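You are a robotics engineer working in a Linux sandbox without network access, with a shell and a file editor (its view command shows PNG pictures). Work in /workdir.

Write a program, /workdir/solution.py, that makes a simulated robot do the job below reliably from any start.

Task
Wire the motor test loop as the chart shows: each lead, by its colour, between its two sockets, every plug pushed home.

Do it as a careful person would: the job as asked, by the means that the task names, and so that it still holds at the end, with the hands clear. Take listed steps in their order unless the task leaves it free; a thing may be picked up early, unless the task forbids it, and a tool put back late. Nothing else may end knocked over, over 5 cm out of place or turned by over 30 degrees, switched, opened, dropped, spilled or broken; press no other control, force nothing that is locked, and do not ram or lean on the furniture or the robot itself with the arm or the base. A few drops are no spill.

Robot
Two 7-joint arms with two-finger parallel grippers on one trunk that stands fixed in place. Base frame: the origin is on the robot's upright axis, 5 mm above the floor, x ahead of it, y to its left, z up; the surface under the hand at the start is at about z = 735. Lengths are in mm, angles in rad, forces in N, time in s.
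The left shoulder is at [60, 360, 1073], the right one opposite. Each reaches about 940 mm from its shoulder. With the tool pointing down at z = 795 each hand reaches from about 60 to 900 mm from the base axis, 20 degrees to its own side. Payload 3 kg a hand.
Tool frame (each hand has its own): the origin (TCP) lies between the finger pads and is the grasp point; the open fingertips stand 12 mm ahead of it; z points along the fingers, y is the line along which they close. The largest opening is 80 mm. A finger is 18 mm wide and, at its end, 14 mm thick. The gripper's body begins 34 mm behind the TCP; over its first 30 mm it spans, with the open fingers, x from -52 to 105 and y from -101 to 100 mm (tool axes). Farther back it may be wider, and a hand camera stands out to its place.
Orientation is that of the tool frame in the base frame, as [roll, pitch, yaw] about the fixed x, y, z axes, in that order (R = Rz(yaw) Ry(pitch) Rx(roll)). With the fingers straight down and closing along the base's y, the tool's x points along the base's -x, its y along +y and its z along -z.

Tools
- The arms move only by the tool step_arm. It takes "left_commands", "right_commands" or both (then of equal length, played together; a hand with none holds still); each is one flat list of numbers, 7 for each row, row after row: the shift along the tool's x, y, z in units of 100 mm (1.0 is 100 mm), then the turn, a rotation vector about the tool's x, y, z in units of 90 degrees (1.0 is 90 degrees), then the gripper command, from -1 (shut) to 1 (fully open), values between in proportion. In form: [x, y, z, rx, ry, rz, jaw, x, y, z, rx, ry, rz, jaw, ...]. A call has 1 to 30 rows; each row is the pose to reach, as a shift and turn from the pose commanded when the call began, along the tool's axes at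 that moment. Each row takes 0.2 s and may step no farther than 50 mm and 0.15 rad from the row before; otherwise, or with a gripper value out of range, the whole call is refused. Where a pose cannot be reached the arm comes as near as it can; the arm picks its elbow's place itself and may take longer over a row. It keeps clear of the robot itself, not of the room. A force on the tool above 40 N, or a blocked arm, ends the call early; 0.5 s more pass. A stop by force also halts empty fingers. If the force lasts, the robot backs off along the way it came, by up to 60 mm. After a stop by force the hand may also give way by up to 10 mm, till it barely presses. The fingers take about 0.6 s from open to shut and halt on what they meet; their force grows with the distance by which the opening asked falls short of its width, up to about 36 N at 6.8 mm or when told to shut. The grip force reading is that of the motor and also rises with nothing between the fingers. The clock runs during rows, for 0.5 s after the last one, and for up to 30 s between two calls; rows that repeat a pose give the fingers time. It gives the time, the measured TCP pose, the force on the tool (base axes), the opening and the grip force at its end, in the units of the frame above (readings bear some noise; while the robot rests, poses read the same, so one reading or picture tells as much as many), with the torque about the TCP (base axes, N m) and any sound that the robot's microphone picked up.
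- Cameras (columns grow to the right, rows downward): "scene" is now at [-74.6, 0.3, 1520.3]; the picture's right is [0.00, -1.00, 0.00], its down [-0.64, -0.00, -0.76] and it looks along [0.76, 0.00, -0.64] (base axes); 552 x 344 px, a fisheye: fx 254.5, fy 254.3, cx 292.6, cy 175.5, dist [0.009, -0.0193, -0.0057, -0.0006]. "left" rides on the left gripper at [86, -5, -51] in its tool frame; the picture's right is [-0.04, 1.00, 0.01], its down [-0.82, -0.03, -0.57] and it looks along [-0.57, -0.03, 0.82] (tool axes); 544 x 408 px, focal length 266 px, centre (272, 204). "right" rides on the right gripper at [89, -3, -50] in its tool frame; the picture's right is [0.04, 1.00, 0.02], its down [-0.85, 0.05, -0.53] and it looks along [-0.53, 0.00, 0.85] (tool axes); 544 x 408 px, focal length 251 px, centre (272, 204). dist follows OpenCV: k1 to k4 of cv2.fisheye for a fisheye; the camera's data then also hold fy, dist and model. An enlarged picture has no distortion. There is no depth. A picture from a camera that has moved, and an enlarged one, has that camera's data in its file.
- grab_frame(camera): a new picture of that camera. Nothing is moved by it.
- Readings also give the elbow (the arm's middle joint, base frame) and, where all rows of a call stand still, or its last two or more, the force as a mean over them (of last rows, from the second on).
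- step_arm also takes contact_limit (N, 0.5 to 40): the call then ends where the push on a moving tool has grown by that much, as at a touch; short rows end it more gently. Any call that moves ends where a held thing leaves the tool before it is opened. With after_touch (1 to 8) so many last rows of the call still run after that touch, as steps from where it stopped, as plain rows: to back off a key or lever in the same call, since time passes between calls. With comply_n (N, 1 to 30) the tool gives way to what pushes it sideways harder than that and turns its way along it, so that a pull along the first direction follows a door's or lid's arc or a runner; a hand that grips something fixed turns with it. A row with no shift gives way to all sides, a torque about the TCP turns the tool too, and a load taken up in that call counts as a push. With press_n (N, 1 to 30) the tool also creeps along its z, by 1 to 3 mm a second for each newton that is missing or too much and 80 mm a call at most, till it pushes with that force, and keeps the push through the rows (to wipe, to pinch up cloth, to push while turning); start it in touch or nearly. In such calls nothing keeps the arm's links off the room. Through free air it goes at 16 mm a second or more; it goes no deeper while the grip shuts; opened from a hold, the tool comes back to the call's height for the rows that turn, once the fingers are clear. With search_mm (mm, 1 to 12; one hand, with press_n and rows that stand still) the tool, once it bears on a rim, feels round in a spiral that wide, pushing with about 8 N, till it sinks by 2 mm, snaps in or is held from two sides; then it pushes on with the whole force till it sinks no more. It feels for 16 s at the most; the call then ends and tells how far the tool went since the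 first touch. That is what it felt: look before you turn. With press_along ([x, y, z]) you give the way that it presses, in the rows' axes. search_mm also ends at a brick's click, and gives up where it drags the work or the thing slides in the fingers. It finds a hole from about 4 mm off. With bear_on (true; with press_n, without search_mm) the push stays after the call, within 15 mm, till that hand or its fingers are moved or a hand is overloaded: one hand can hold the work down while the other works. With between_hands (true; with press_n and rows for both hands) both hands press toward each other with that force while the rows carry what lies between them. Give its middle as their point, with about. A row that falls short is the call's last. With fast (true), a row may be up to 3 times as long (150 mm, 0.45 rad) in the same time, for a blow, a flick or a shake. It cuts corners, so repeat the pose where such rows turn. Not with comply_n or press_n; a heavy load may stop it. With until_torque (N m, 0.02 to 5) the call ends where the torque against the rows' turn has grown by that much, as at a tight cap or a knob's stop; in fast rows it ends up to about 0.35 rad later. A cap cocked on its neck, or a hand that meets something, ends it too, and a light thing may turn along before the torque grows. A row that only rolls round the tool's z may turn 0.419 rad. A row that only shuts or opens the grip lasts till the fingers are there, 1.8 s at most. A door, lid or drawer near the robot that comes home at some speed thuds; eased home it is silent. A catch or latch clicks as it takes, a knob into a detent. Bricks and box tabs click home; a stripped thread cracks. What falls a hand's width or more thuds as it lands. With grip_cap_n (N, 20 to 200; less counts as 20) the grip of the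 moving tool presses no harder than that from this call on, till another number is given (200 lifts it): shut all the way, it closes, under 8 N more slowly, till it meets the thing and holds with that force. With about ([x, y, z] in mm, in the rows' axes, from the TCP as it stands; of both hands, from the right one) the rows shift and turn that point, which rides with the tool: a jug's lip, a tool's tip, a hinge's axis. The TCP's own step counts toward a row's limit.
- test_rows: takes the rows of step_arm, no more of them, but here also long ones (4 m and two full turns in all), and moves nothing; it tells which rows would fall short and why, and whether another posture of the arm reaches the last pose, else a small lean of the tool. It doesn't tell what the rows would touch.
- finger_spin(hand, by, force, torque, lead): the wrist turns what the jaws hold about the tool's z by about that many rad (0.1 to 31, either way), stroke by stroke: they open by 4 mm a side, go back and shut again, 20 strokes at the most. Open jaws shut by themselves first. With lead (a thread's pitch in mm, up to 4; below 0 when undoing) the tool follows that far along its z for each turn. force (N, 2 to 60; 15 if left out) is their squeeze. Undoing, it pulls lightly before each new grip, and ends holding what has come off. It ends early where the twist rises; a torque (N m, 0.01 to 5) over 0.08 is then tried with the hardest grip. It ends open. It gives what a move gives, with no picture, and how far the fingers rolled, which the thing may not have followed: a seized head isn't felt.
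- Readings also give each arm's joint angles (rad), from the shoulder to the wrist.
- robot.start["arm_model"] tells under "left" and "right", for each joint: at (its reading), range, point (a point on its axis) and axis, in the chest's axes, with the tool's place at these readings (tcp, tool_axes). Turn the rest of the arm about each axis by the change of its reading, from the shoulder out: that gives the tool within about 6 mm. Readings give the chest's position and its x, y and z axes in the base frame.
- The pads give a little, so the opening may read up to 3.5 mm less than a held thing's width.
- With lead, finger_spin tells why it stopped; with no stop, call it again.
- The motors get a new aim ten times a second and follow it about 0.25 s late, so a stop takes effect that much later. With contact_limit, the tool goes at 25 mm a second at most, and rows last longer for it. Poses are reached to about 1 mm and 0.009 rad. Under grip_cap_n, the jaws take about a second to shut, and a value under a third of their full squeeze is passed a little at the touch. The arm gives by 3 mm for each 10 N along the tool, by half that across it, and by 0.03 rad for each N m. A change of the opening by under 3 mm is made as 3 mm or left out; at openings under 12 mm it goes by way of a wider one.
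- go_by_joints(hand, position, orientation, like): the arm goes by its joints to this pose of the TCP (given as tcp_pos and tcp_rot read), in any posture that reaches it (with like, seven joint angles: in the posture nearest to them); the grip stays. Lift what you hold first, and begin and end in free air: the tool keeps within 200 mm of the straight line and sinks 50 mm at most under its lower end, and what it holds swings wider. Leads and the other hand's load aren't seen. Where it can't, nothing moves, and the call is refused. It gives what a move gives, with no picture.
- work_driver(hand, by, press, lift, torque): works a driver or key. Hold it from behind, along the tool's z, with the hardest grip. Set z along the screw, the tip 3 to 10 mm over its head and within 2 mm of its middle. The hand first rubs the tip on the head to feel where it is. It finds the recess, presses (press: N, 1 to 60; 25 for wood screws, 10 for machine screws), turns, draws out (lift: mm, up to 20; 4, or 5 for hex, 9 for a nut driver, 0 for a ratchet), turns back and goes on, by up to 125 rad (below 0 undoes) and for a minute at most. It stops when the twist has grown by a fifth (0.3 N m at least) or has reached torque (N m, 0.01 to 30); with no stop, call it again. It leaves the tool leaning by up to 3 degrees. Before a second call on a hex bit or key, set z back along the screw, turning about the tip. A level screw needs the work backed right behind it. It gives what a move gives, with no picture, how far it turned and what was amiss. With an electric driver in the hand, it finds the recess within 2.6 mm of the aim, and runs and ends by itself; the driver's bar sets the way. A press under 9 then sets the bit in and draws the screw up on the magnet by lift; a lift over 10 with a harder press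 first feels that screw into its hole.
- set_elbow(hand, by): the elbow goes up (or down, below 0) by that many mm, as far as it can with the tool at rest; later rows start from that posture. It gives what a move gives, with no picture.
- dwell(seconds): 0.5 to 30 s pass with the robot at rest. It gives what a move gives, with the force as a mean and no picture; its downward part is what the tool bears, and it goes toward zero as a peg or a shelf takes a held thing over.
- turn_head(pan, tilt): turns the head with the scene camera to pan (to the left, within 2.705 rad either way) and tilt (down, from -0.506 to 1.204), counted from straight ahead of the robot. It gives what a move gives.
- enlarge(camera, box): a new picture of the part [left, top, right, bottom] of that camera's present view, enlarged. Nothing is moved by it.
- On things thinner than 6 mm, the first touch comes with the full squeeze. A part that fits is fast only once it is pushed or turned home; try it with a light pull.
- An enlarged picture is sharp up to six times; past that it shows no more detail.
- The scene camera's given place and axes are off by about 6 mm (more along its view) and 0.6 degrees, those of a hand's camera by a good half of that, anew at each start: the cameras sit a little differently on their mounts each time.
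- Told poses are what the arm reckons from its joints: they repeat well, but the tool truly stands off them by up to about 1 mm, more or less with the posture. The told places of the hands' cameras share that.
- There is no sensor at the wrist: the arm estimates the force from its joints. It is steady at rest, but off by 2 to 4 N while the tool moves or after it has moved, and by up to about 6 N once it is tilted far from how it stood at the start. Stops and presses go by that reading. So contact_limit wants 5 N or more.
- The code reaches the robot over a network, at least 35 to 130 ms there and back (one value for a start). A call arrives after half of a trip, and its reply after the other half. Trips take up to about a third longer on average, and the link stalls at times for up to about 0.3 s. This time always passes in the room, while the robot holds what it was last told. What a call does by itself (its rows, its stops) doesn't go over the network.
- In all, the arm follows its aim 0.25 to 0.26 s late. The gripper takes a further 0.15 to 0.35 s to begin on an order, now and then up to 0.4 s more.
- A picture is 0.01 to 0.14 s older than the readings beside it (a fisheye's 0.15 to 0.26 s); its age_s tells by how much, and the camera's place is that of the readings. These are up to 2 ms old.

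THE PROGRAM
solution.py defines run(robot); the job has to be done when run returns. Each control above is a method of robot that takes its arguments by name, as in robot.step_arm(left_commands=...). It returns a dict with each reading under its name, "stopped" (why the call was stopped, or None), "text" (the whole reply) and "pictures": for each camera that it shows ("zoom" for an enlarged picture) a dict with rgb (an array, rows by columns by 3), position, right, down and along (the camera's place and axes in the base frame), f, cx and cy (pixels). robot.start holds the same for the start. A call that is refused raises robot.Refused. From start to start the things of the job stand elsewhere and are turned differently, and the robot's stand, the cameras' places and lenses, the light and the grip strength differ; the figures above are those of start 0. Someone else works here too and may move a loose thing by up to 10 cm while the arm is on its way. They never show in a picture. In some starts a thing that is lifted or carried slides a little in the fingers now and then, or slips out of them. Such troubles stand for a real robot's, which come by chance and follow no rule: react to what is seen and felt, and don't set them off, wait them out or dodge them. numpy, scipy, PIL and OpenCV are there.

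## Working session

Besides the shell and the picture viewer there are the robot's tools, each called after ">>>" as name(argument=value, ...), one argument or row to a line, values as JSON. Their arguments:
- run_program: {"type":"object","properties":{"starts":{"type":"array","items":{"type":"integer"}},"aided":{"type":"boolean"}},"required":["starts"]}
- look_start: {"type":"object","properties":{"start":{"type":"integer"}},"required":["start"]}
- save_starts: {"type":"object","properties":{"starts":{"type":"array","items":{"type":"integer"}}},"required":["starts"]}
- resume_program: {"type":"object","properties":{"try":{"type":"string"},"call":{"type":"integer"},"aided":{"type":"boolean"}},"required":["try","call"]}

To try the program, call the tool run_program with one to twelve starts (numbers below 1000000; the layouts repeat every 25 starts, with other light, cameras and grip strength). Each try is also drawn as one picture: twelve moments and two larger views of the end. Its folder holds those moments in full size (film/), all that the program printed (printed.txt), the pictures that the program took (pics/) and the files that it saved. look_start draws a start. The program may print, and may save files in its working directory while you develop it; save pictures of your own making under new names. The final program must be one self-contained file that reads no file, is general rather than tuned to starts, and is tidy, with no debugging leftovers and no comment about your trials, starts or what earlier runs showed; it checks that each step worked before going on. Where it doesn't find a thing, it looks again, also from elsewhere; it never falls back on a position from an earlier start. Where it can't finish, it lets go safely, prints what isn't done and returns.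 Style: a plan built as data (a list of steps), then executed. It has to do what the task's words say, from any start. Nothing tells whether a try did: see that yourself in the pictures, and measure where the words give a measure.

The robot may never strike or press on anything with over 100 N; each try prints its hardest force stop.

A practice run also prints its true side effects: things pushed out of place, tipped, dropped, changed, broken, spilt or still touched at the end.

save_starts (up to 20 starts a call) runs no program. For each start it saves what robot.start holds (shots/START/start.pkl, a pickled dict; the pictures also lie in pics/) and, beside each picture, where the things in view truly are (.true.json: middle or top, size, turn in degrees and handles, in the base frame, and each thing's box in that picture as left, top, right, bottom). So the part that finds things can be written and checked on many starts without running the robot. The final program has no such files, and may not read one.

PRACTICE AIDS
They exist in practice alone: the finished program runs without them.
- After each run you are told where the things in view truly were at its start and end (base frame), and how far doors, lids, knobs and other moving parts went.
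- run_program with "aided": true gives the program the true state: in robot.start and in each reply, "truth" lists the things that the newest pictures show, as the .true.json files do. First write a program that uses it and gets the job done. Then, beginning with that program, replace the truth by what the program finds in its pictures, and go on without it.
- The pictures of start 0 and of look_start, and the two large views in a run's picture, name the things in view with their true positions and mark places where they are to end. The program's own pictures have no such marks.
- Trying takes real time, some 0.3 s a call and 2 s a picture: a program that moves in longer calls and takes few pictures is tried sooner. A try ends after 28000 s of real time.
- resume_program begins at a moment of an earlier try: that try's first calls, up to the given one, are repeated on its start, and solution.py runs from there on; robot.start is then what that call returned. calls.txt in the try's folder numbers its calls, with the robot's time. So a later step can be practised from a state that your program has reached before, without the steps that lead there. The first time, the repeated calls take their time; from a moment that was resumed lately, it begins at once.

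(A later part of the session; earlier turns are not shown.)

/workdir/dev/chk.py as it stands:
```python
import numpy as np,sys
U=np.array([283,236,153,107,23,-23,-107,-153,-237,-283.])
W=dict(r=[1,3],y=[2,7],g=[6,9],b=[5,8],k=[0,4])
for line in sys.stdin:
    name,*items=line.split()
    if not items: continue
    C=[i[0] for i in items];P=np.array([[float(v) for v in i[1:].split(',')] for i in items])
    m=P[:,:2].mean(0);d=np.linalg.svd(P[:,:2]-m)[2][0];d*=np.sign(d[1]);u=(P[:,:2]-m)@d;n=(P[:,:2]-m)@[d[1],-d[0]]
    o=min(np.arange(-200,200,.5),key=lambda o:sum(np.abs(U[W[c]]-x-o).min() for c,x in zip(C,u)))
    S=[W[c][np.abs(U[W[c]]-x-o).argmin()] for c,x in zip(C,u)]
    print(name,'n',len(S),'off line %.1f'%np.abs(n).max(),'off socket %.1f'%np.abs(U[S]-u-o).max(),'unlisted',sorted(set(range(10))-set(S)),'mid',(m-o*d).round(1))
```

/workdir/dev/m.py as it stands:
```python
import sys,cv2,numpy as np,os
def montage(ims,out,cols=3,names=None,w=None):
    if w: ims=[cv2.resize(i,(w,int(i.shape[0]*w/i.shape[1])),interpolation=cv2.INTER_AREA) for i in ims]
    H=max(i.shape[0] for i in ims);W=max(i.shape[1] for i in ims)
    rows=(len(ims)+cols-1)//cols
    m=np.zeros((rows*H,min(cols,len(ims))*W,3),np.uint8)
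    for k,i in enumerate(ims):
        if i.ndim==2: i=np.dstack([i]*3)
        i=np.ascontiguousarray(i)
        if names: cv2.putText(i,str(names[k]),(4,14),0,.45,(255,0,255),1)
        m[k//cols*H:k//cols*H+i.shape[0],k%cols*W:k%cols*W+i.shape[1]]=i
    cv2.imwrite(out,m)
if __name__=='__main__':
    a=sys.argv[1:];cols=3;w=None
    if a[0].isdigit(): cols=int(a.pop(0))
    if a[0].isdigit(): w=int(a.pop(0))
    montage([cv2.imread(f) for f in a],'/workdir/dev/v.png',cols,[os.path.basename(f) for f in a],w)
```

View /workdir/dev/v.png

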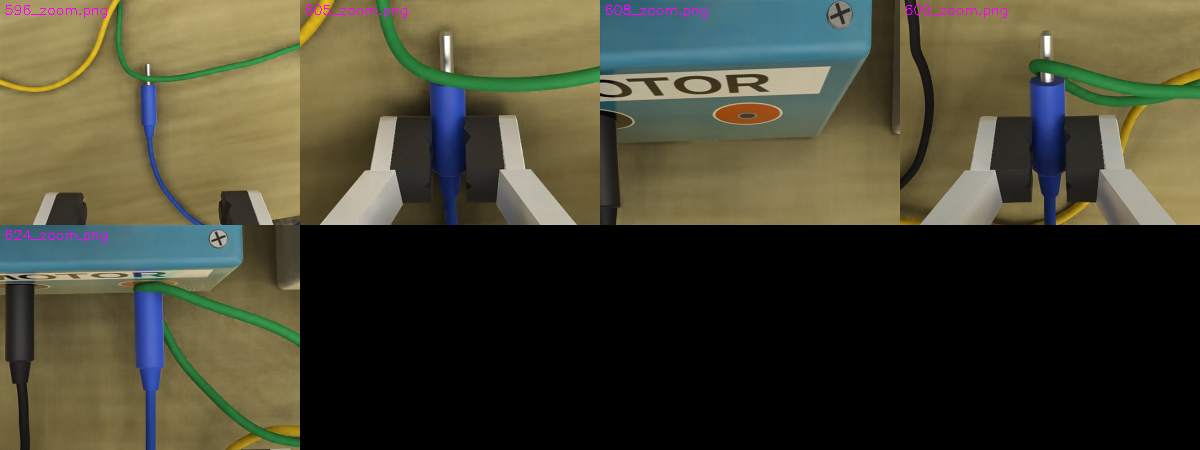

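>>> run_program(
  starts=[136,137,138,139,140,141,142,143,144,145,146,147],
)

```text
start 136: the program ran to its end; ended at 928 s after 549 calls; force stops 0; side effects: none; picture: runs/059_start136/film.png
truly, at the start (base frame, mm): red test lead middle [685.0, -2.0, 751.0]; red plug middle [692.0, 223.0, 754.0], turned -143.0 degrees; red plug middle [646.0, -229.0, 754.0], turned 158.0 degrees; yellow test lead middle [527.0, -90.0, 751.0]; yellow plug middle [530.0, 141.0, 754.0], turned 12.0 degrees; yellow plug middle [558.0, -321.0, 754.0], turned -177.0 degrees; green test lead middle [750.0, -34.0, 751.0]; green plug middle [781.0, 198.0, 754.0], turned 28.0 degrees; green plug middle [705.0, -269.0, 757.0], turned 111.0 degrees; blue test lead middle [561.0, -51.0, 751.0]; blue plug middle [641.0, 162.0, 754.0], turned -35.0 degrees; blue plug middle [624.0, -258.0, 754.0], turned -137.0 degrees; black test lead middle [708.0, -124.0, 751.0]; black plug middle [748.0, 111.0, 754.0], turned 168.0 degrees; black plug middle [710.0, -337.0, 754.0], turned -24.0 degrees; brown spares box lid flap middle [626.0, -643.0, 750.0], turned to 0.0 degrees (shut 90.0, open 0.0)
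truly, at the end (base frame, mm): red test lead middle [675.0, 106.0, 761.0]; red plug middle [789.0, 39.0, 782.0], turned -95.0 degrees; yellow test lead middle [673.0, -57.0, 763.0]; yellow plug middle [794.0, 86.0, 782.0], turned -96.0 degrees; yellow plug middle [760.0, -219.0, 782.0], turned -98.0 degrees; green test lead middle [644.0, -216.0, 761.0]; green plug middle [745.0, -349.0, 782.0], turned -93.0 degrees; green plug middle [765.0, -173.0, 782.0], turned -97.0 degrees; blue test lead middle [645.0, -177.0, 762.0]; blue plug middle [751.0, -302.0, 782.0], turned -96.0 degrees; blue plug middle [774.0, -90.0, 782.0], turned -101.0 degrees; black test lead middle [692.0, 93.0, 761.0]; black plug middle [780.0, -43.0, 782.0], turned 83.0 degrees; black dimmer knob middle [722.0, 487.0, 757.0], turned -55.0 degrees; brown spares box lid flap middle [626.0, -643.0, 750.0], turned to 0.0 degrees (shut 90.0, open 0.0); cream outlet module middle [767.0, 542.0, 766.0], turned -108.0 degrees
truly, parts that move: brown spares box lid flap turns from 90 (shut) to 0 (open) degrees: 0 at the start, 0 to 0 on the way, 0 at the end; brown spares box left lid wing turns from 90 (shut) to 0 (open) degrees: 0 at the start, 0 to 0 on the way, 0 at the end; brown spares box lid turns from 90 (shut) to 0 (open) degrees: 0 at the start, 0 to 0 on the way, 0 at the end; brown spares box right lid wing turns from 90 (shut) to 0 (open) degrees: 0 at the start, 0 to 0 on the way, 0 at the end
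black lead: the fingers do not hold it (they are 25.9 mm apart); trying again
All leads are connected.

start 137: the program ran to its end; ended at 1053 s after 616 calls; force stops 0; side effects: none; picture: runs/059_start137/film.png
truly, at the start (base frame, mm): red test lead middle [681.0, 69.0, 744.0]; red plug middle [698.0, 278.0, 747.0], turned 26.0 degrees; red plug middle [664.0, -152.0, 747.0], turned -154.0 degrees; yellow test lead middle [504.0, -35.0, 743.0]; yellow plug middle [594.0, 185.0, 747.0], turned -28.0 degrees; yellow plug middle [528.0, -242.0, 747.0], turned -119.0 degrees; green test lead middle [765.0, 80.0, 744.0]; green plug middle [789.0, 322.0, 747.0], turned -3.0 degrees; green plug middle [737.0, -163.0, 747.0], turned 172.0 degrees; blue test lead middle [618.0, -10.0, 744.0]; blue plug middle [630.0, 233.0, 747.0], turned -1.0 degrees; blue plug middle [605.0, -254.0, 747.0], turned 2.0 degrees; black test lead middle [728.0, -4.0, 744.0]; black plug middle [775.0, 235.0, 747.0], turned 164.0 degrees; black plug middle [684.0, -241.0, 747.0], turned -16.0 degrees
truly, at the end (base frame, mm): red test lead middle [682.0, 113.0, 758.0]; red plug middle [783.0, 83.0, 774.0], turned -94.0 degrees; red plug middle [792.0, 213.0, 774.0], turned -96.0 degrees; yellow test lead middle [672.0, -15.0, 755.0]; yellow plug middle [786.0, 129.0, 774.0], turned -94.0 degrees; yellow plug middle [764.0, -176.0, 774.0], turned -94.0 degrees; green test lead middle [642.0, -205.0, 753.0]; green plug middle [755.0, -306.0, 774.0], turned 85.0 degrees; green plug middle [767.0, -130.0, 774.0], turned 86.0 degrees; blue test lead middle [650.0, -130.0, 756.0]; blue plug middle [758.0, -260.0, 774.0], turned -94.0 degrees; blue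 plug middle [773.0, -47.0, 774.0], turned -94.0 degrees; black test lead middle [679.0, 146.0, 753.0]; black plug middle [777.0, 0.0, 774.0], turned 86.0 degrees; black dimmer knob middle [703.0, 460.0, 750.0], turned -52.0 degrees; brown spares box lid flap middle [647.0, -605.0, 743.0], turned to 0.0 degrees (shut 90.0, open 0.0)
truly, parts that move: brown spares box lid flap turns from 90 (shut) to 0 (open) degrees: 0 at the start, 0 to 0 on the way, 0 at the end; brown spares box left lid wing turns from 90 (shut) to 0 (open) degrees: 0 at the start, 0 to 0 on the way, 0 at the end; brown spares box lid turns from 90 (shut) to 0 (open) degrees: 0 at the start, 0 to 0 on the way, 0 at the end
red lead: it does not lie where it was seen; trying again
All leads are connected.

start 138: the program ran to its end; ended at 979 s after 583 calls; force stops 0; side effects: none; picture: runs/059_start138/film.png
truly, at the start (base frame, mm): red test lead middle [626.0, 238.0, 751.0]; red plug middle [581.0, 458.0, 754.0], turned -131.0 degrees; red plug middle [668.0, 11.0, 754.0], turned -144.0 degrees; yellow test lead middle [568.0, 250.0, 753.0]; yellow plug middle [517.0, 468.0, 754.0], turned -26.0 degrees; yellow plug middle [575.0, 40.0, 754.0], turned -53.0 degrees; green test lead middle [679.0, 229.0, 751.0]; green plug middle [662.0, 468.0, 754.0], turned -11.0 degrees; green plug middle [762.0, 2.0, 754.0], turned -7.0 degrees; blue test lead middle [604.0, 100.0, 751.0]; blue plug middle [608.0, 331.0, 754.0], turned -22.0 degrees; blue plug middle [638.0, -134.0, 754.0], turned -171.0 degrees; black test lead middle [727.0, 80.0, 751.0]; black plug middle [695.0, 305.0, 754.0], turned 36.0 degrees; black plug middle [696.0, -155.0, 754.0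], turned -171.0 degrees
truly, at the end (base frame, mm): red test lead middle [613.0, 299.0, 761.0]; red plug middle [723.0, 391.0, 782.0], turned 100.0 degrees; red plug middle [746.0, 263.0, 782.0], turned -89.0 degrees; yellow test lead middle [663.0, 137.0, 767.0]; yellow plug middle [738.0, 310.0, 782.0], turned -79.0 degrees; yellow plug middle [791.0, 7.0, 782.0], turned -81.0 degrees; green test lead middle [681.0, -34.0, 763.0]; green plug middle [783.0, 54.0, 782.0], turned -80.0 degrees; green plug middle [814.0, -121.0, 782.0], turned -81.0 degrees; blue test lead middle [670.0, 8.0, 761.0]; blue plug middle [769.0, 135.0, 782.0], turned -77.0 degrees; blue plug middle [806.0, -74.0, 782.0], turned -81.0 degrees; black test lead middle [648.0, 268.0, 762.0]; black plug middle [715.0, 438.0, 782.0], turned -80.0 degrees; orange fuse link middle [646.0, 580.0, 761.0], turned -136.0 degrees; black dimmer knob middle [558.0, 619.0, 757.0], turned -57.0 degrees
truly, parts that move: brown spares box left lid wing turns from 90 (shut) to 0 (open) degrees: 0 at the start, 0 to 0 on the way, 0 at the end; brown spares box lid flap turns from 90 (shut) to 0 (open) degrees: 0 at the start, 0 to 0 on the way, 0 at the end; brown spares box left back ear turns from 90 (shut) to 0 (open) degrees: 0 at the start, 0 to 0 on the way, 0 at the end
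black lead: the fingers do not hold it (they are 25.8 mm apart); trying again
All leads are connected.

start 139: the program ran to its end; ended at 1050 s after 591 calls; force stops 0; side effects: none; picture: runs/059_start139/film.png
truly, at the start (base frame, mm): red test lead middle [697.0, -53.0, 747.0]; red plug middle [655.0, 188.0, 750.0], turned 21.0 degrees; red plug middle [738.0, -293.0, 750.0], turned -172.0 degrees; yellow test lead middle [604.0, -37.0, 747.0]; yellow plug middle [556.0, 169.0, 751.0], turned 37.0 degrees; yellow plug middle [608.0, -260.0, 750.0], turned -136.0 degrees; green test lead middle [726.0, 91.0, 748.0]; green plug middle [700.0, 303.0, 750.0], turned -37.0 degrees; green plug middle [748.0, -144.0, 750.0], turned 175.0 degrees; blue test lead middle [552.0, 26.0, 747.0]; blue plug middle [583.0, 256.0, 750.0], turned 11.0 degrees; blue plug middle [506.0, -185.0, 750.0], turned -132.0 degrees; black test lead middle [694.0, -48.0, 748.0]; black plug middle [730.0, 174.0, 750.0], turned 166.0 degrees; black plug middle [667.0, -257.0, 750.0], turned -157.0 degrees; orange fuse link middle [741.0, 423.0, 758.0], turned -114.0 degrees
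truly, at the end (base frame, mm): red test lead middle [656.0, 169.0, 758.0]; red plug middle [778.0, 99.0, 778.0], turned 86.0 degrees; red plug middle [785.0, 228.0, 778.0], turned 87.0 degrees; yellow test lead middle [668.0, 3.0, 760.0]; yellow plug middle [780.0, 146.0, 778.0], turned 85.0 degrees; yellow plug middle [763.0, -161.0, 778.0], turned -94.0 degrees; green test lead middle [640.0, -195.0, 757.0]; green plug middle [765.0, -114.0, 778.0], turned -93.0 degrees; green plug middle [755.0, -291.0, 778.0], turned 92.0 degrees; blue test lead middle [653.0, -111.0, 758.0]; blue plug middle [758.0, -244.0, 778.0], turned 86.0 degrees; blue plug middle [770.0, -31.0, 778.0], turned -94.0 degrees; black test lead middle [684.0, 183.0, 758.0]; black plug middle [773.0, 16.0, 778.0], turned -134.0 degrees; black dimmer knob middle [708.0, 490.0, 753.0], turned -102.0 degrees; brown spares box lid flap middle [652.0, -591.0, 746.0], turned to 0.0 degrees (shut 90.0, open 0.0)
truly, parts that move: brown spares box lid flap turns from 90 (shut) to 0 (open) degrees: 0 at the start, 0 to 0 on the way, 0 at the end; brown spares box left lid wing turns from 90 (shut) to 0 (open) degrees: 0 at the start, 0 to 0 on the way, 0 at the end
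green lead: it is caught on something; trying again
All leads are connected.

start 140: the program ran to its end; ended at 1026 s after 592 calls; force stops 0; side effects: none; picture: runs/059_start140/film.png
truly, at the start (base frame, mm): red test lead middle [614.0, 282.0, 748.0]; red plug middle [516.0, 505.0, 750.0], turned -156.0 degrees; red plug middle [666.0, 60.0, 750.0], turned -18.0 degrees; yellow test lead middle [516.0, 300.0, 747.0]; yellow plug middle [429.0, 511.0, 750.0], turned 40.0 degrees; yellow plug middle [526.0, 62.0, 750.0], turned -170.0 degrees; green test lead middle [656.0, 238.0, 748.0]; green plug middle [611.0, 461.0, 750.0], turned 158.0 degrees; green plug middle [725.0, 14.0, 750.0], turned -5.0 degrees; blue test lead middle [639.0, 289.0, 748.0]; blue plug middle [617.0, 516.0, 750.0], turned -143.0 degrees; blue plug middle [617.0, 79.0, 750.0], turned -61.0 degrees; black test lead middle [744.0, 151.0, 747.0]; black plug middle [686.0, 389.0, 750.0], turned -168.0 degrees; black plug middle [805.0, -85.0, 750.0], turned 18.0 degrees; orange fuse link middle [559.0, 623.0, 757.0], turned -47.0 degrees
truly, at the end (base frame, mm): red test lead middle [579.0, 367.0, 757.0]; red plug middle [717.0, 328.0, 779.0], turned 103.0 degrees; red plug middle [685.0, 454.0, 779.0], turned 105.0 degrees; yellow test lead middle [644.0, 196.0, 758.0]; yellow plug middle [781.0, 76.0, 779.0], turned -75.0 degrees; yellow plug middle [706.0, 374.0, 779.0], turned 105.0 degrees; green test lead middle [669.0, 18.0, 756.0]; green plug middle [769.0, 122.0, 779.0], turned -73.0 degrees; green plug middle [813.0, -51.0, 779.0], turned -87.0 degrees; blue test lead middle [660.0, 72.0, 758.0]; blue plug middle [801.0, -4.0, 779.0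], turned 104.0 degrees; blue plug middle [749.0, 202.0, 779.0], turned 109.0 degrees; black test lead middle [598.0, 367.0, 759.0]; black plug middle [737.0, 248.0, 779.0], turned -76.0 degrees; black plug middle [674.0, 500.0, 779.0], turned -76.0 degrees; orange fuse link middle [559.0, 623.0, 757.0], turned -47.0 degrees
truly, parts that move: brown spares box left lid wing turns from 90 (shut) to 0 (open) degrees: 0 at the start, 0 to 0 on the way, 0 at the end; brown spares box lid flap turns from 90 (shut) to 0 (open) degrees: 0 at the start, 0 to 0 on the way, 0 at the end; brown spares box left back ear turns from 90 (shut) to 0 (open) degrees: 0 at the start, 0 to 0 on the way, 0 at the end; brown spares box lid turns from 90 (shut) to 0 (open) degrees: 0 at the start, 0 to 0 on the way, 0 at the end; brown spares box right lid wing turns from 90 (shut) to 0 (open) degrees: 0 at the start, 0 to 0 on the way, 0 at the end
All leads are connected.

start 141: the program ran to its end; ended at 787 s after 459 calls; force stops 0; side effects: none; picture: runs/059_start141/film.png
truly, at the start (base frame, mm): red test lead middle [644.0, 32.0, 739.0]; red plug middle [734.0, 232.0, 742.0], turned -163.0 degrees; red plug middle [612.0, -189.0, 742.0], turned -5.0 degrees; yellow test lead middle [591.0, -50.0, 741.0]; yellow plug middle [628.0, 185.0, 742.0], turned 170.0 degrees; yellow plug middle [527.0, -265.0, 742.0], turned -52.0 degrees; green test lead middle [744.0, 42.0, 739.0]; green plug middle [806.0, 268.0, 742.0], turned 27.0 degrees; green plug middle [643.0, -180.0, 742.0], turned 155.0 degrees; blue test lead middle [564.0, -136.0, 739.0]; blue plug middle [566.0, 108.0, 742.0], turned 178.0 degrees; blue plug middle [556.0, -380.0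, 742.0], turned 1.0 degrees; black test lead middle [697.0, -88.0, 738.0]; black plug middle [734.0, 154.0, 742.0], turned 168.0 degrees; black plug middle [670.0, -331.0, 742.0], turned -4.0 degrees; orange fuse link middle [756.0, 316.0, 749.0], turned -68.0 degrees
truly, at the end (base frame, mm): red test lead middle [669.0, 55.0, 748.0]; red plug middle [801.0, 100.0, 770.0], turned 79.0 degrees; red plug middle [776.0, -27.0, 770.0], turned 82.0 degrees; yellow test lead middle [655.0, -116.0, 751.0]; yellow plug middle [785.0, 19.0, 770.0], turned 77.0 degrees; yellow plug middle [728.0, -283.0, 770.0], turned 80.0 degrees; green test lead middle [619.0, -266.0, 748.0]; green plug middle [704.0, -411.0, 770.0], turned 76.0 degrees; green plug middle [737.0, -236.0, 770.0], turned -103.0 degrees; blue test lead middle [617.0, -231.0, 749.0]; blue plug middle [713.0, -364.0, 770.0], turned -91.0 degrees; blue plug middle [751.0, -155.0, 770.0], turned 81.0 degrees; black test lead middle [676.0, 46.0, 748.0]; black plug middle [809.0, 147.0, 770.0], turned -99.0 degrees; black plug middle [761.0, -108.0, 770.0], turned 80.0 degrees; black dimmer knob middle [758.0, 397.0, 744.0], turned -138.0 degrees
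truly, parts that move: brown spares box lid flap turns from 90 (shut) to 0 (open) degrees: 0 at the start, 0 to 0 on the way, 0 at the end; brown spares box lid turns from 90 (shut) to 0 (open) degrees: 0 at the start, 0 to 0 on the way, 0 at the end
All leads are connected.

start 142: the program ran to its end; ended at 997 s after 572 calls; force stops 0; side effects: none; picture: runs/059_start142/film.png
truly, at the start (base frame, mm): red test lead middle [666.0, 154.0, 747.0]; red plug middle [631.0, 340.0, 749.0], turned -104.0 degrees; red plug middle [639.0, -54.0, 749.0], turned -138.0 degrees; yellow test lead middle [566.0, 141.0, 746.0]; yellow plug middle [506.0, 344.0, 749.0], turned 59.0 degrees; yellow plug middle [545.0, -82.0, 749.0], turned -146.0 degrees; green test lead middle [744.0, 231.0, 746.0]; green plug middle [663.0, 455.0, 749.0], turned 30.0 degrees; green plug middle [781.0, -9.0, 749.0], turned -170.0 degrees; blue test lead middle [674.0, 107.0, 746.0]; blue plug middle [583.0, 327.0, 749.0], turned 22.0 degrees; blue plug middle [715.0, -109.0, 749.0], turned -26.0 degrees; black test lead middle [727.0, 42.0, 746.0]; black plug middle [658.0, 276.0, 749.0], turned -166.0 degrees; black plug middle [798.0, -190.0, 749.0], turned 22.0 degrees; orange fuse link middle [684.0, 529.0, 757.0], turned -110.0 degrees
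truly, at the end (base frame, mm): red test lead middle [615.0, 296.0, 758.0]; red plug middle [729.0, 360.0, 776.0], turned -79.0 degrees; red plug middle [748.0, 231.0, 776.0], turned -81.0 degrees; yellow test lead middle [661.0, 114.0, 759.0]; yellow plug middle [741.0, 276.0, 776.0], turned -80.0 degrees; yellow plug middle [784.0, -26.0, 776.0], turned -83.0 degrees; green test lead middle [668.0, -77.0, 760.0]; green plug middle [778.0, 19.0, 776.0], turned -79.0 degrees; green plug middle [803.0, -155.0, 776.0], turned 103.0 degrees; blue test lead middle [667.0, -1.0, 758.0]; blue plug middle [766.0, 102.0, 776.0], turned 98.0 degrees; blue plug middle [796.0, -110.0, 776.0], turned 99.0 degrees; black test lead middle [629.0, 262.0, 755.0]; black plug middle [760.0, 148.0, 776.0], turned 97.0 degrees; black plug middle [723.0, 405.0, 776.0], turned 99.0 degrees; orange fuse link middle [684.0, 529.0, 757.0], turned -110.0 degrees
truly, parts that move: brown spares box lid flap turns from 90 (shut) to 0 (open) degrees: 0 at the start, 0 to 0 on the way, 0 at the end; brown spares box left lid wing turns from 90 (shut) to 0 (open) degrees: 0 at the start, 0 to 0 on the way, 0 at the end; brown spares box left back ear turns from 90 (shut) to 0 (open) degrees: 0 at the start, 0 to 0 on the way, 0 at the end; brown spares box lid turns from 90 (shut) to 0 (open) degrees: 0 at the start, 0 to 0 on the way, 0 at the end; brown spares box right lid wing turns from 90 (shut) to 0 (open) degrees: 0 at the start, 0 to 0 on the way, 0 at the end
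red lead: it is caught on something; trying again
All leads are connected.

start 143: the program ran to its end; ended at 837 s after 497 calls; force stops 0; side effects: none; picture: runs/059_start143/film.png
truly, at the start (base frame, mm): red test lead middle [643.0, 83.0, 743.0]; red plug middle [637.0, 326.0, 746.0], turned 128.0 degrees; red plug middle [648.0, -159.0, 746.0], turned 177.0 degrees; yellow test lead middle [629.0, 73.0, 743.0]; yellow plug middle [664.0, 307.0, 746.0], turned 5.0 degrees; yellow plug middle [597.0, -162.0, 746.0], turned 172.0 degrees; green test lead middle [737.0, -99.0, 743.0]; green plug middle [738.0, 140.0, 746.0], turned -7.0 degrees; green plug middle [686.0, -329.0, 746.0], turned 157.0 degrees; blue test lead middle [606.0, -11.0, 744.0]; blue plug middle [554.0, 219.0, 746.0], turned -141.0 degrees; blue plug middle [600.0, -243.0, 746.0], turned -27.0 degrees; black test lead middle [688.0, -54.0, 743.0]; black plug middle [728.0, 184.0, 746.0], turned 177.0 degrees; black plug middle [676.0, -295.0, 746.0], turned 7.0 degrees; white switch module middle [825.0, 381.0, 758.0], turned -79.0 degrees
truly, at the end (base frame, mm): red test lead middle [675.0, 132.0, 753.0]; red plug middle [794.0, 73.0, 772.0], turned -89.0 degrees; yellow test lead middle [684.0, -29.0, 753.0]; yellow plug middle [797.0, 118.0, 772.0], turned -91.0 degrees; yellow plug middle [778.0, -186.0, 772.0], turned -97.0 degrees; green test lead middle [658.0, -207.0, 751.0]; green plug middle [770.0, -316.0, 772.0], turned 81.0 degrees; green plug middle [781.0, -141.0, 772.0], turned 105.0 degrees; blue test lead middle [664.0, -141.0, 754.0]; blue plug middle [785.0, -56.0, 772.0], turned -90.0 degrees; blue plug middle [772.0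, -271.0, 772.0], turned -96.0 degrees; black test lead middle [685.0, 122.0, 752.0]; black plug middle [789.0, -12.0, 772.0], turned 85.0 degrees; black dimmer knob middle [715.0, 506.0, 749.0], turned -88.0 degrees; orange fuse link middle [756.0, 462.0, 752.0], turned -36.0 degrees; brown spares box lid flap middle [663.0, -617.0, 742.0], turned to 0.0 degrees (shut 90.0, open 0.0)
truly, parts that move: brown spares box lid flap turns from 90 (shut) to 0 (open) degrees: 0 at the start, 0 to 0 on the way, 0 at the end; brown spares box left lid wing turns from 90 (shut) to 0 (open) degrees: 0 at the start, 0 to 0 on the way, 0 at the end; brown spares box lid turns from 90 (shut) to 0 (open) degrees: 0 at the start, 0 to 0 on the way, 0 at the end
All leads are connected.

start 144: the program ran to its end; ended at 797 s after 455 calls; force stops 0; side effects: none; picture: runs/059_start144/film.png
truly, at the start (base frame, mm): red test lead middle [592.0, -5.0, 747.0]; red plug middle [600.0, 209.0, 749.0], turned -53.0 degrees; red plug middle [571.0, -225.0, 749.0], turned 179.0 degrees; yellow test lead middle [519.0, 98.0, 747.0]; yellow plug middle [518.0, 325.0, 749.0], turned -48.0 degrees; yellow plug middle [559.0, -131.0, 749.0], turned -140.0 degrees; green test lead middle [684.0, 72.0, 746.0]; green plug middle [704.0, 286.0, 749.0], turned 67.0 degrees; green plug middle [664.0, -163.0, 749.0], turned 175.0 degrees; blue test lead middle [594.0, 11.0, 747.0]; blue plug middle [588.0, 237.0, 749.0], turned -37.0 degrees; blue plug middle [648.0, -220.0, 749.0], turned 177.0 degrees; black test lead middle [704.0, 25.0, 747.0]; black plug middle [643.0, 254.0, 749.0], turned 9.0 degrees; black plug middle [729.0, -208.0, 749.0], turned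 -170.0 degrees; orange fuse link middle [637.0, 500.0, 757.0], turned -36.0 degrees
truly, at the end (base frame, mm): red test lead middle [619.0, 252.0, 756.0]; red plug middle [732.0, 337.0, 776.0], turned -78.0 degrees; yellow test lead middle [664.0, 93.0, 757.0]; yellow plug middle [781.0, -50.0, 776.0], turned -80.0 degrees; green test lead middle [666.0, -110.0, 757.0]; green plug middle [797.0, -179.0, 776.0], turned 98.0 degrees; green plug middle [776.0, -5.0, 776.0], turned 97.0 degrees; blue test lead middle [661.0, -48.0, 755.0]; blue plug middle [765.0, 79.0, 776.0], turned -82.0 degrees; blue plug middle [792.0, -134.0, 776.0], turned -84.0 degrees; black test lead middle [634.0, 229.0, 755.0]; black plug middle [759.0, 124.0, 776.0], turned -82.0 degrees; black plug middle [727.0, 382.0, 776.0], turned 99.0 degrees; orange fuse link middle [637.0, 500.0, 757.0], turned -36.0 degrees; black dimmer knob middle [576.0, 560.0, 752.0], turned -48.0 degrees; white switch module middle [720.0, 527.0, 763.0], turned -47.0 degrees
truly, parts that move: brown spares box lid flap turns from 90 (shut) to 0 (open) degrees: 0 at the start, 0 to 0 on the way, 0 at the end; brown spares box left lid wing turns from 90 (shut) to 0 (open) degrees: 0 at the start, 0 to 0 on the way, 0 at the end
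All leads are connected.

start 145: the program ran to its end; ended at 1029 s after 592 calls; force stops 0; side effects: none; picture: runs/059_start145/film.png
truly, at the start (base frame, mm): red test lead middle [649.0, 216.0, 735.0]; red plug middle [665.0, 453.0, 738.0], turned -34.0 degrees; red plug middle [651.0, -27.0, 738.0], turned -180.0 degrees; yellow test lead middle [592.0, 86.0, 737.0]; yellow plug middle [603.0, 308.0, 738.0], turned -37.0 degrees; yellow plug middle [683.0, -120.0, 738.0], turned -10.0 degrees; green test lead middle [725.0, 181.0, 735.0]; green plug middle [747.0, 387.0, 738.0], turned -33.0 degrees; green plug middle [757.0, -29.0, 738.0], turned 160.0 degrees; blue test lead middle [557.0, 25.0, 735.0]; blue plug middle [534.0, 267.0, 738.0], turned -171.0 degrees; blue plug middle [568.0, -218.0, 738.0], turned -6.0 degrees; black test lead middle [678.0, 116.0, 735.0]; black plug middle [644.0, 357.0, 738.0], turned 9.0 degrees; black plug middle [744.0, -102.0, 738.0], turned -118.0 degrees; black dimmer knob middle [639.0, 572.0, 740.0], turned -70.0 degrees
truly, at the end (base frame, mm): red test lead middle [650.0, 216.0, 746.0]; red plug middle [760.0, 317.0, 766.0], turned 144.0 degrees; yellow test lead middle [685.0, 55.0, 749.0]; yellow plug middle [767.0, 235.0, 766.0], turned -85.0 degrees; yellow plug middle [792.0, -71.0, 766.0], turned -87.0 degrees; green test lead middle [683.0, -83.0, 744.0]; green plug middle [788.0, -24.0, 766.0], turned 94.0 degrees; green plug middle [803.0, -201.0, 766.0], turned -87.0 degrees; blue test lead middle [671.0, -62.0, 746.0]; blue plug middle [799.0, -153.0, 766.0], turned 95.0 degrees; black test lead middle [655.0, 230.0, 744.0]; black plug middle [756.0, 365.0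, 766.0], turned -85.0 degrees; orange fuse link middle [692.0, 552.0, 745.0], turned -74.0 degrees; brown spares box left lid wing middle [651.0, -608.0, 734.0], turned to 0.0 degrees (shut 90.0, open 0.0); brown spares box lid flap middle [743.0, -512.0, 734.0], turned to 0.0 degrees (shut 90.0, open 0.0); cream outlet module middle [645.0, 671.0, 750.0], turned -97.0 degrees
truly, parts that move: brown spares box lid flap turns from 90 (shut) to 0 (open) degrees: 0 at the start, 0 to 0 on the way, 0 at the end; brown spares box left lid wing turns from 90 (shut) to 0 (open) degrees: 0 at the start, 0 to 0 on the way, 0 at the end; brown spares box lid turns from 90 (shut) to 0 (open) degrees: 0 at the start, 0 to 0 on the way, 0 at the end; brown spares box right lid wing turns from 90 (shut) to 0 (open) degrees: 0 at the start, 0 to 0 on the way, 0 at the end; brown spares box left back ear turns from 90 (shut) to 0 (open) degrees: 0 at the start, 0 to 0 on the way, 0 at the end
All leads are connected.

start 146: the program ran to its end; ended at 781 s after 458 calls; force stops 0; side effects: none; picture: runs/059_start146/film.png
truly, at the start (base frame, mm): red test lead middle [574.0, 282.0, 739.0]; red plug middle [562.0, 525.0, 741.0], turned 5.0 degrees; red plug middle [571.0, 39.0, 741.0], turned -169.0 degrees; yellow test lead middle [572.0, 155.0, 739.0]; yellow plug middle [541.0, 381.0, 741.0], turned 163.0 degrees; yellow plug middle [661.0, -53.0, 741.0], turned 5.0 degrees; green test lead middle [659.0, 296.0, 738.0]; green plug middle [611.0, 529.0, 741.0], turned -6.0 degrees; green plug middle [743.0, 69.0, 741.0], turned -159.0 degrees; blue test lead middle [477.0, 166.0, 738.0]; blue plug middle [460.0, 396.0, 741.0], turned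 8.0 degrees; blue plug middle [595.0, -24.0, 741.0], turned -126.0 degrees; black test lead middle [675.0, 212.0, 739.0]; black plug middle [648.0, 429.0, 741.0], turned -140.0 degrees; black plug middle [696.0, 0.0, 741.0], turned 36.0 degrees; orange fuse link middle [540.0, 597.0, 749.0], turned -103.0 degrees
truly, at the end (base frame, mm): red test lead middle [592.0, 327.0, 749.0]; red plug middle [718.0, 314.0, 768.0], turned -74.0 degrees; red plug middle [688.0, 441.0, 768.0], turned -77.0 degrees; yellow test lead middle [643.0, 189.0, 752.0]; yellow plug middle [708.0, 358.0, 767.0], turned -75.0 degrees; yellow plug middle [780.0, 62.0, 768.0], turned -76.0 degrees; green test lead middle [668.0, 2.0, 747.0]; green plug middle [769.0, 106.0, 768.0], turned -76.0 degrees; green plug middle [810.0, -65.0, 768.0], turned -84.0 degrees; blue test lead middle [662.0, 51.0, 747.0]; blue plug middle [800.0, -21.0, 768.0], turned -75.0 degrees; blue plug middle [749.0, 188.0, 768.0], turned 105.0 degrees; black test lead middle [601.0, 331.0, 747.0]; black plug middle [677.0, 485.0, 768.0], turned -74.0 degrees; black plug middle [738.0, 232.0, 768.0], turned 106.0 degrees; orange fuse link middle [540.0, 597.0, 749.0], turned -103.0 degrees
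truly, parts that move: brown spares box left lid wing turns from 90 (shut) to 0 (open) degrees: 0 at the start, 0 to 0 on the way, 0 at the end; brown spares box lid flap turns from 90 (shut) to 0 (open) degrees: 0 at the start, 0 to 0 on the way, 0 at the end
All leads are connected.

start 147: the program ran to its end; ended at 918 s after 524 calls; force stops 0; side effects: none; picture: runs/059_start147/film.png
truly, at the start (base frame, mm): red test lead middle [640.0, 203.0, 740.0]; red plug middle [602.0, 445.0, 743.0], turned 88.0 degrees; red plug middle [677.0, -38.0, 743.0], turned -175.0 degrees; yellow test lead middle [493.0, 165.0, 740.0]; yellow plug middle [501.0, 378.0, 743.0], turned 152.0 degrees; yellow plug middle [572.0, -48.0, 743.0], turned 3.0 degrees; green test lead middle [699.0, 57.0, 743.0]; green plug middle [720.0, 272.0, 743.0], turned 153.0 degrees; green plug middle [808.0, -150.0, 743.0], turned 32.0 degrees; blue test lead middle [616.0, 88.0, 740.0]; blue plug middle [527.0, 310.0, 743.0], turned -152.0 degrees; blue plug middle [606.0, -138.0, 743.0], turned -29.0 degrees; black test lead middle [663.0, 114.0, 742.0]; black plug middle [645.0, 344.0, 744.0], turned -96.0 degrees; black plug middle [728.0, -112.0, 743.0], turned -8.0 degrees; orange fuse link middle [602.0, 528.0, 750.0], turned -24.0 degrees
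truly, at the end (base frame, mm): red test lead middle [609.0, 272.0, 751.0]; red plug middle [737.0, 249.0, 772.0], turned -79.0 degrees; yellow test lead middle [654.0, 130.0, 754.0]; yellow plug middle [729.0, 296.0, 772.0], turned 100.0 degrees; yellow plug middle [782.0, -7.0, 772.0], turned 102.0 degrees; green test lead middle [684.0, -17.0, 752.0]; green plug middle [774.0, 40.0, 772.0], turned 100.0 degrees; green plug middle [805.0, -135.0, 772.0], turned 100.0 degrees; blue test lead middle [659.0, 5.0, 750.0]; blue plug middle [760.0, 121.0, 772.0], turned -80.0 degrees; blue plug middle [797.0, -88.0, 772.0], turned 100.0 degrees; black test lead middle [630.0, 260.0, 755.0]; black plug middle [751.0, 168.0, 772.0], turned 100.0 degrees; orange fuse link middle [602.0, 528.0, 750.0], turned -24.0 degrees; brown spares box left lid wing middle [691.0, -555.0, 739.0], turned to 0.0 degrees (shut 90.0, open 0.0); white switch module middle [713.0, 624.0, 756.0], turned -111.0 degrees
truly, parts that move: brown spares box lid flap turns from 90 (shut) to 0 (open) degrees: 0 at the start, 0 to 0 on the way, 0 at the end; brown spares box left lid wing turns from 90 (shut) to 0 (open) degrees: 0 at the start, 0 to 0 on the way, 0 at the end
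black lead: the fingers do not hold it (they are 26.0 mm apart); trying again
All leads are connected.
```

```bash
cd /workdir && python dev/chk.py <<'E'
136 r789,39 y794,86 y760,-219 g745,-349 g765,-173 b751,-302 b774,-90 k780,-43
137 r783,83 r792,213 y786,129 y764,-176 g755,-306 g767,-130 b758,-260 b773,-47 k777,0
138 r723,391 r746,263 y738,310 y791,7 g783,54 g814,-121 b769,135 b806,-74 k715,438
139 r778,99 r785,228 y780,146 y763,-161 g765,-114 g755,-291 b758,-244 b770,-31 k773,16
140 r717,328 r685,454 y781,76 y706,374 g769,122 g813,-51 b801,-4 b749,202 k737,248 k674,500
141 r801,100 r776,-27 y785,19 y728,-283 g704,-411 g737,-236 b713,-364 b751,-155 k809,147 k761,-108
142 r729,360 r748,231 y741,276 y784,-26 g778,19 g803,-155 b766,102 b796,-110 k760,148 k723,405
143 r794,73 y797,118 y778,-186 g770,-316 g781,-141 b785,-56 b772,-271 k789,-12
144 r732,337 y781,-50 g797,-179 g776,-5 b765,79 b792,-134 k759,124 k727,382
145 r760,317 y767,235 y792,-71 g788,-24 g803,-201 b799,-153 k756,365
146 r718,314 r688,441 y708,358 y780,62 g769,106 g810,-65 b800,-21 b749,188 k677,485 k738,232
147 r737,249 y729,296 y782,-7 g774,40 g805,-135 b760,121 b797,-88 k751,168
E
F=""; for s in 136 137 138 139 143 144 145 147; do F="$F $(ls runs/059_start$s/pics/*.png | sort -V | tail -10)"; done; python dev/m.py 10 160 $F
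echo; cat runs/05[459]_start*/printed.txt | sed 's/^[a-z]* lead: //' | sort | uniq -c; echo runs with a retry: $(grep -l "trying again" runs/05[459]_start*/printed.txt | wc -l)
cmp solution.py runs/059_start147/solution.py && echo "solution.py is the file that ran"; grep -nE "open\(|truth|imwrite|pickle|np\.(load|save)|TODO|debug" solution.py
```

```text
136 n 8 off line 0.4 off socket 1.0 unlisted [0, 1] mid [777.  -66.8]
137 n 9 off line 0.4 off socket 1.1 unlisted [0] mid [775.  -23.5]
138 n 9 off line 0.4 off socket 1.3 unlisted [4] mid [764.5 158.8]
139 n 9 off line 0.4 off socket 0.9 unlisted [0] mid [771.5  -7.7]
140 n 10 off line 0.4 off socket 2.1 unlisted [] mid [743.1 225.4]
141 n 10 off line 1.1 off socket 1.6 unlisted [] mid [ 756.6 -131.3]
142 n 10 off line 0.5 off socket 1.4 unlisted [] mid [762.8 125. ]
143 n 8 off line 0.9 off socket 0.9 unlisted [0, 1] mid [787.3 -34. ]
144 n 8 off line 0.5 off socket 1.4 unlisted [2, 3] mid [762.1 101.5]
145 n 7 off line 0.2 off socket 1.3 unlisted [3, 4, 5] mid [779.4  82.3]
146 n 10 off line 0.5 off socket 1.6 unlisted [] mid [743.7 210. ]
147 n 8 off line 0.4 off socket 1.4 unlisted [0, 1] mid [755.5 145. ]

     36 All leads are connected.
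      1 a plug is not in its socket; trying again
      1 it does not lie where it was seen; trying again
      4 it is caught on something; trying again
      2 seen from close by, it cannot be taken there; trying again
      2 the fingers do not hold it (they are 0.0 mm apart); trying again
      1 the fingers do not hold it (they are 0.4 mm apart); trying again
      1 the fingers do not hold it (they are 0.6 mm apart); trying again
      1 the fingers do not hold it (they are 15.7 mm apart); trying again
      1 the fingers do not hold it (they are 18.0 mm apart); trying again
      1 the fingers do not hold it (they are 25.8 mm apart); trying again
      1 the fingers do not hold it (they are 25.9 mm apart); trying again
      1 the fingers do not hold it (they are 26.0 mm apart); trying again
      1 the fingers do not hold it (they are 26.3 mm apart); trying again
      1 the fingers do not hold it (they are 26.7 mm apart); trying again
      3 the left arm did not get there (out of reach); trying again
      1 the plug does not sit well in the fingers; trying again
runs with a retry: 16
solution.py is the file that ran
```

View /workdir/dev/v.png

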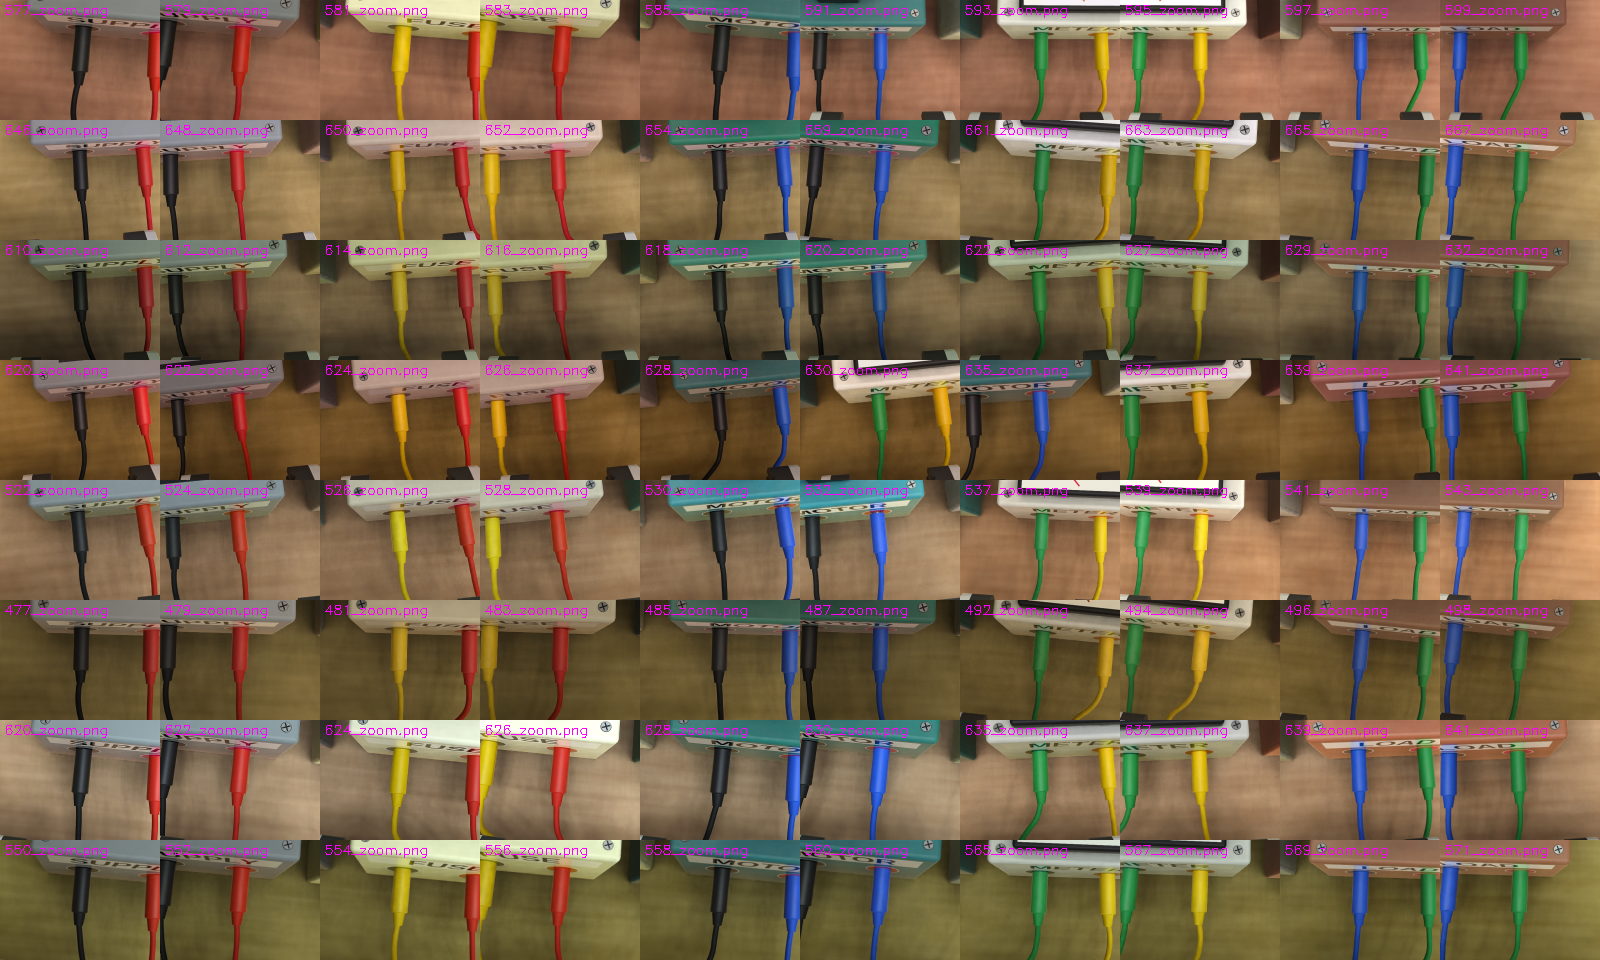

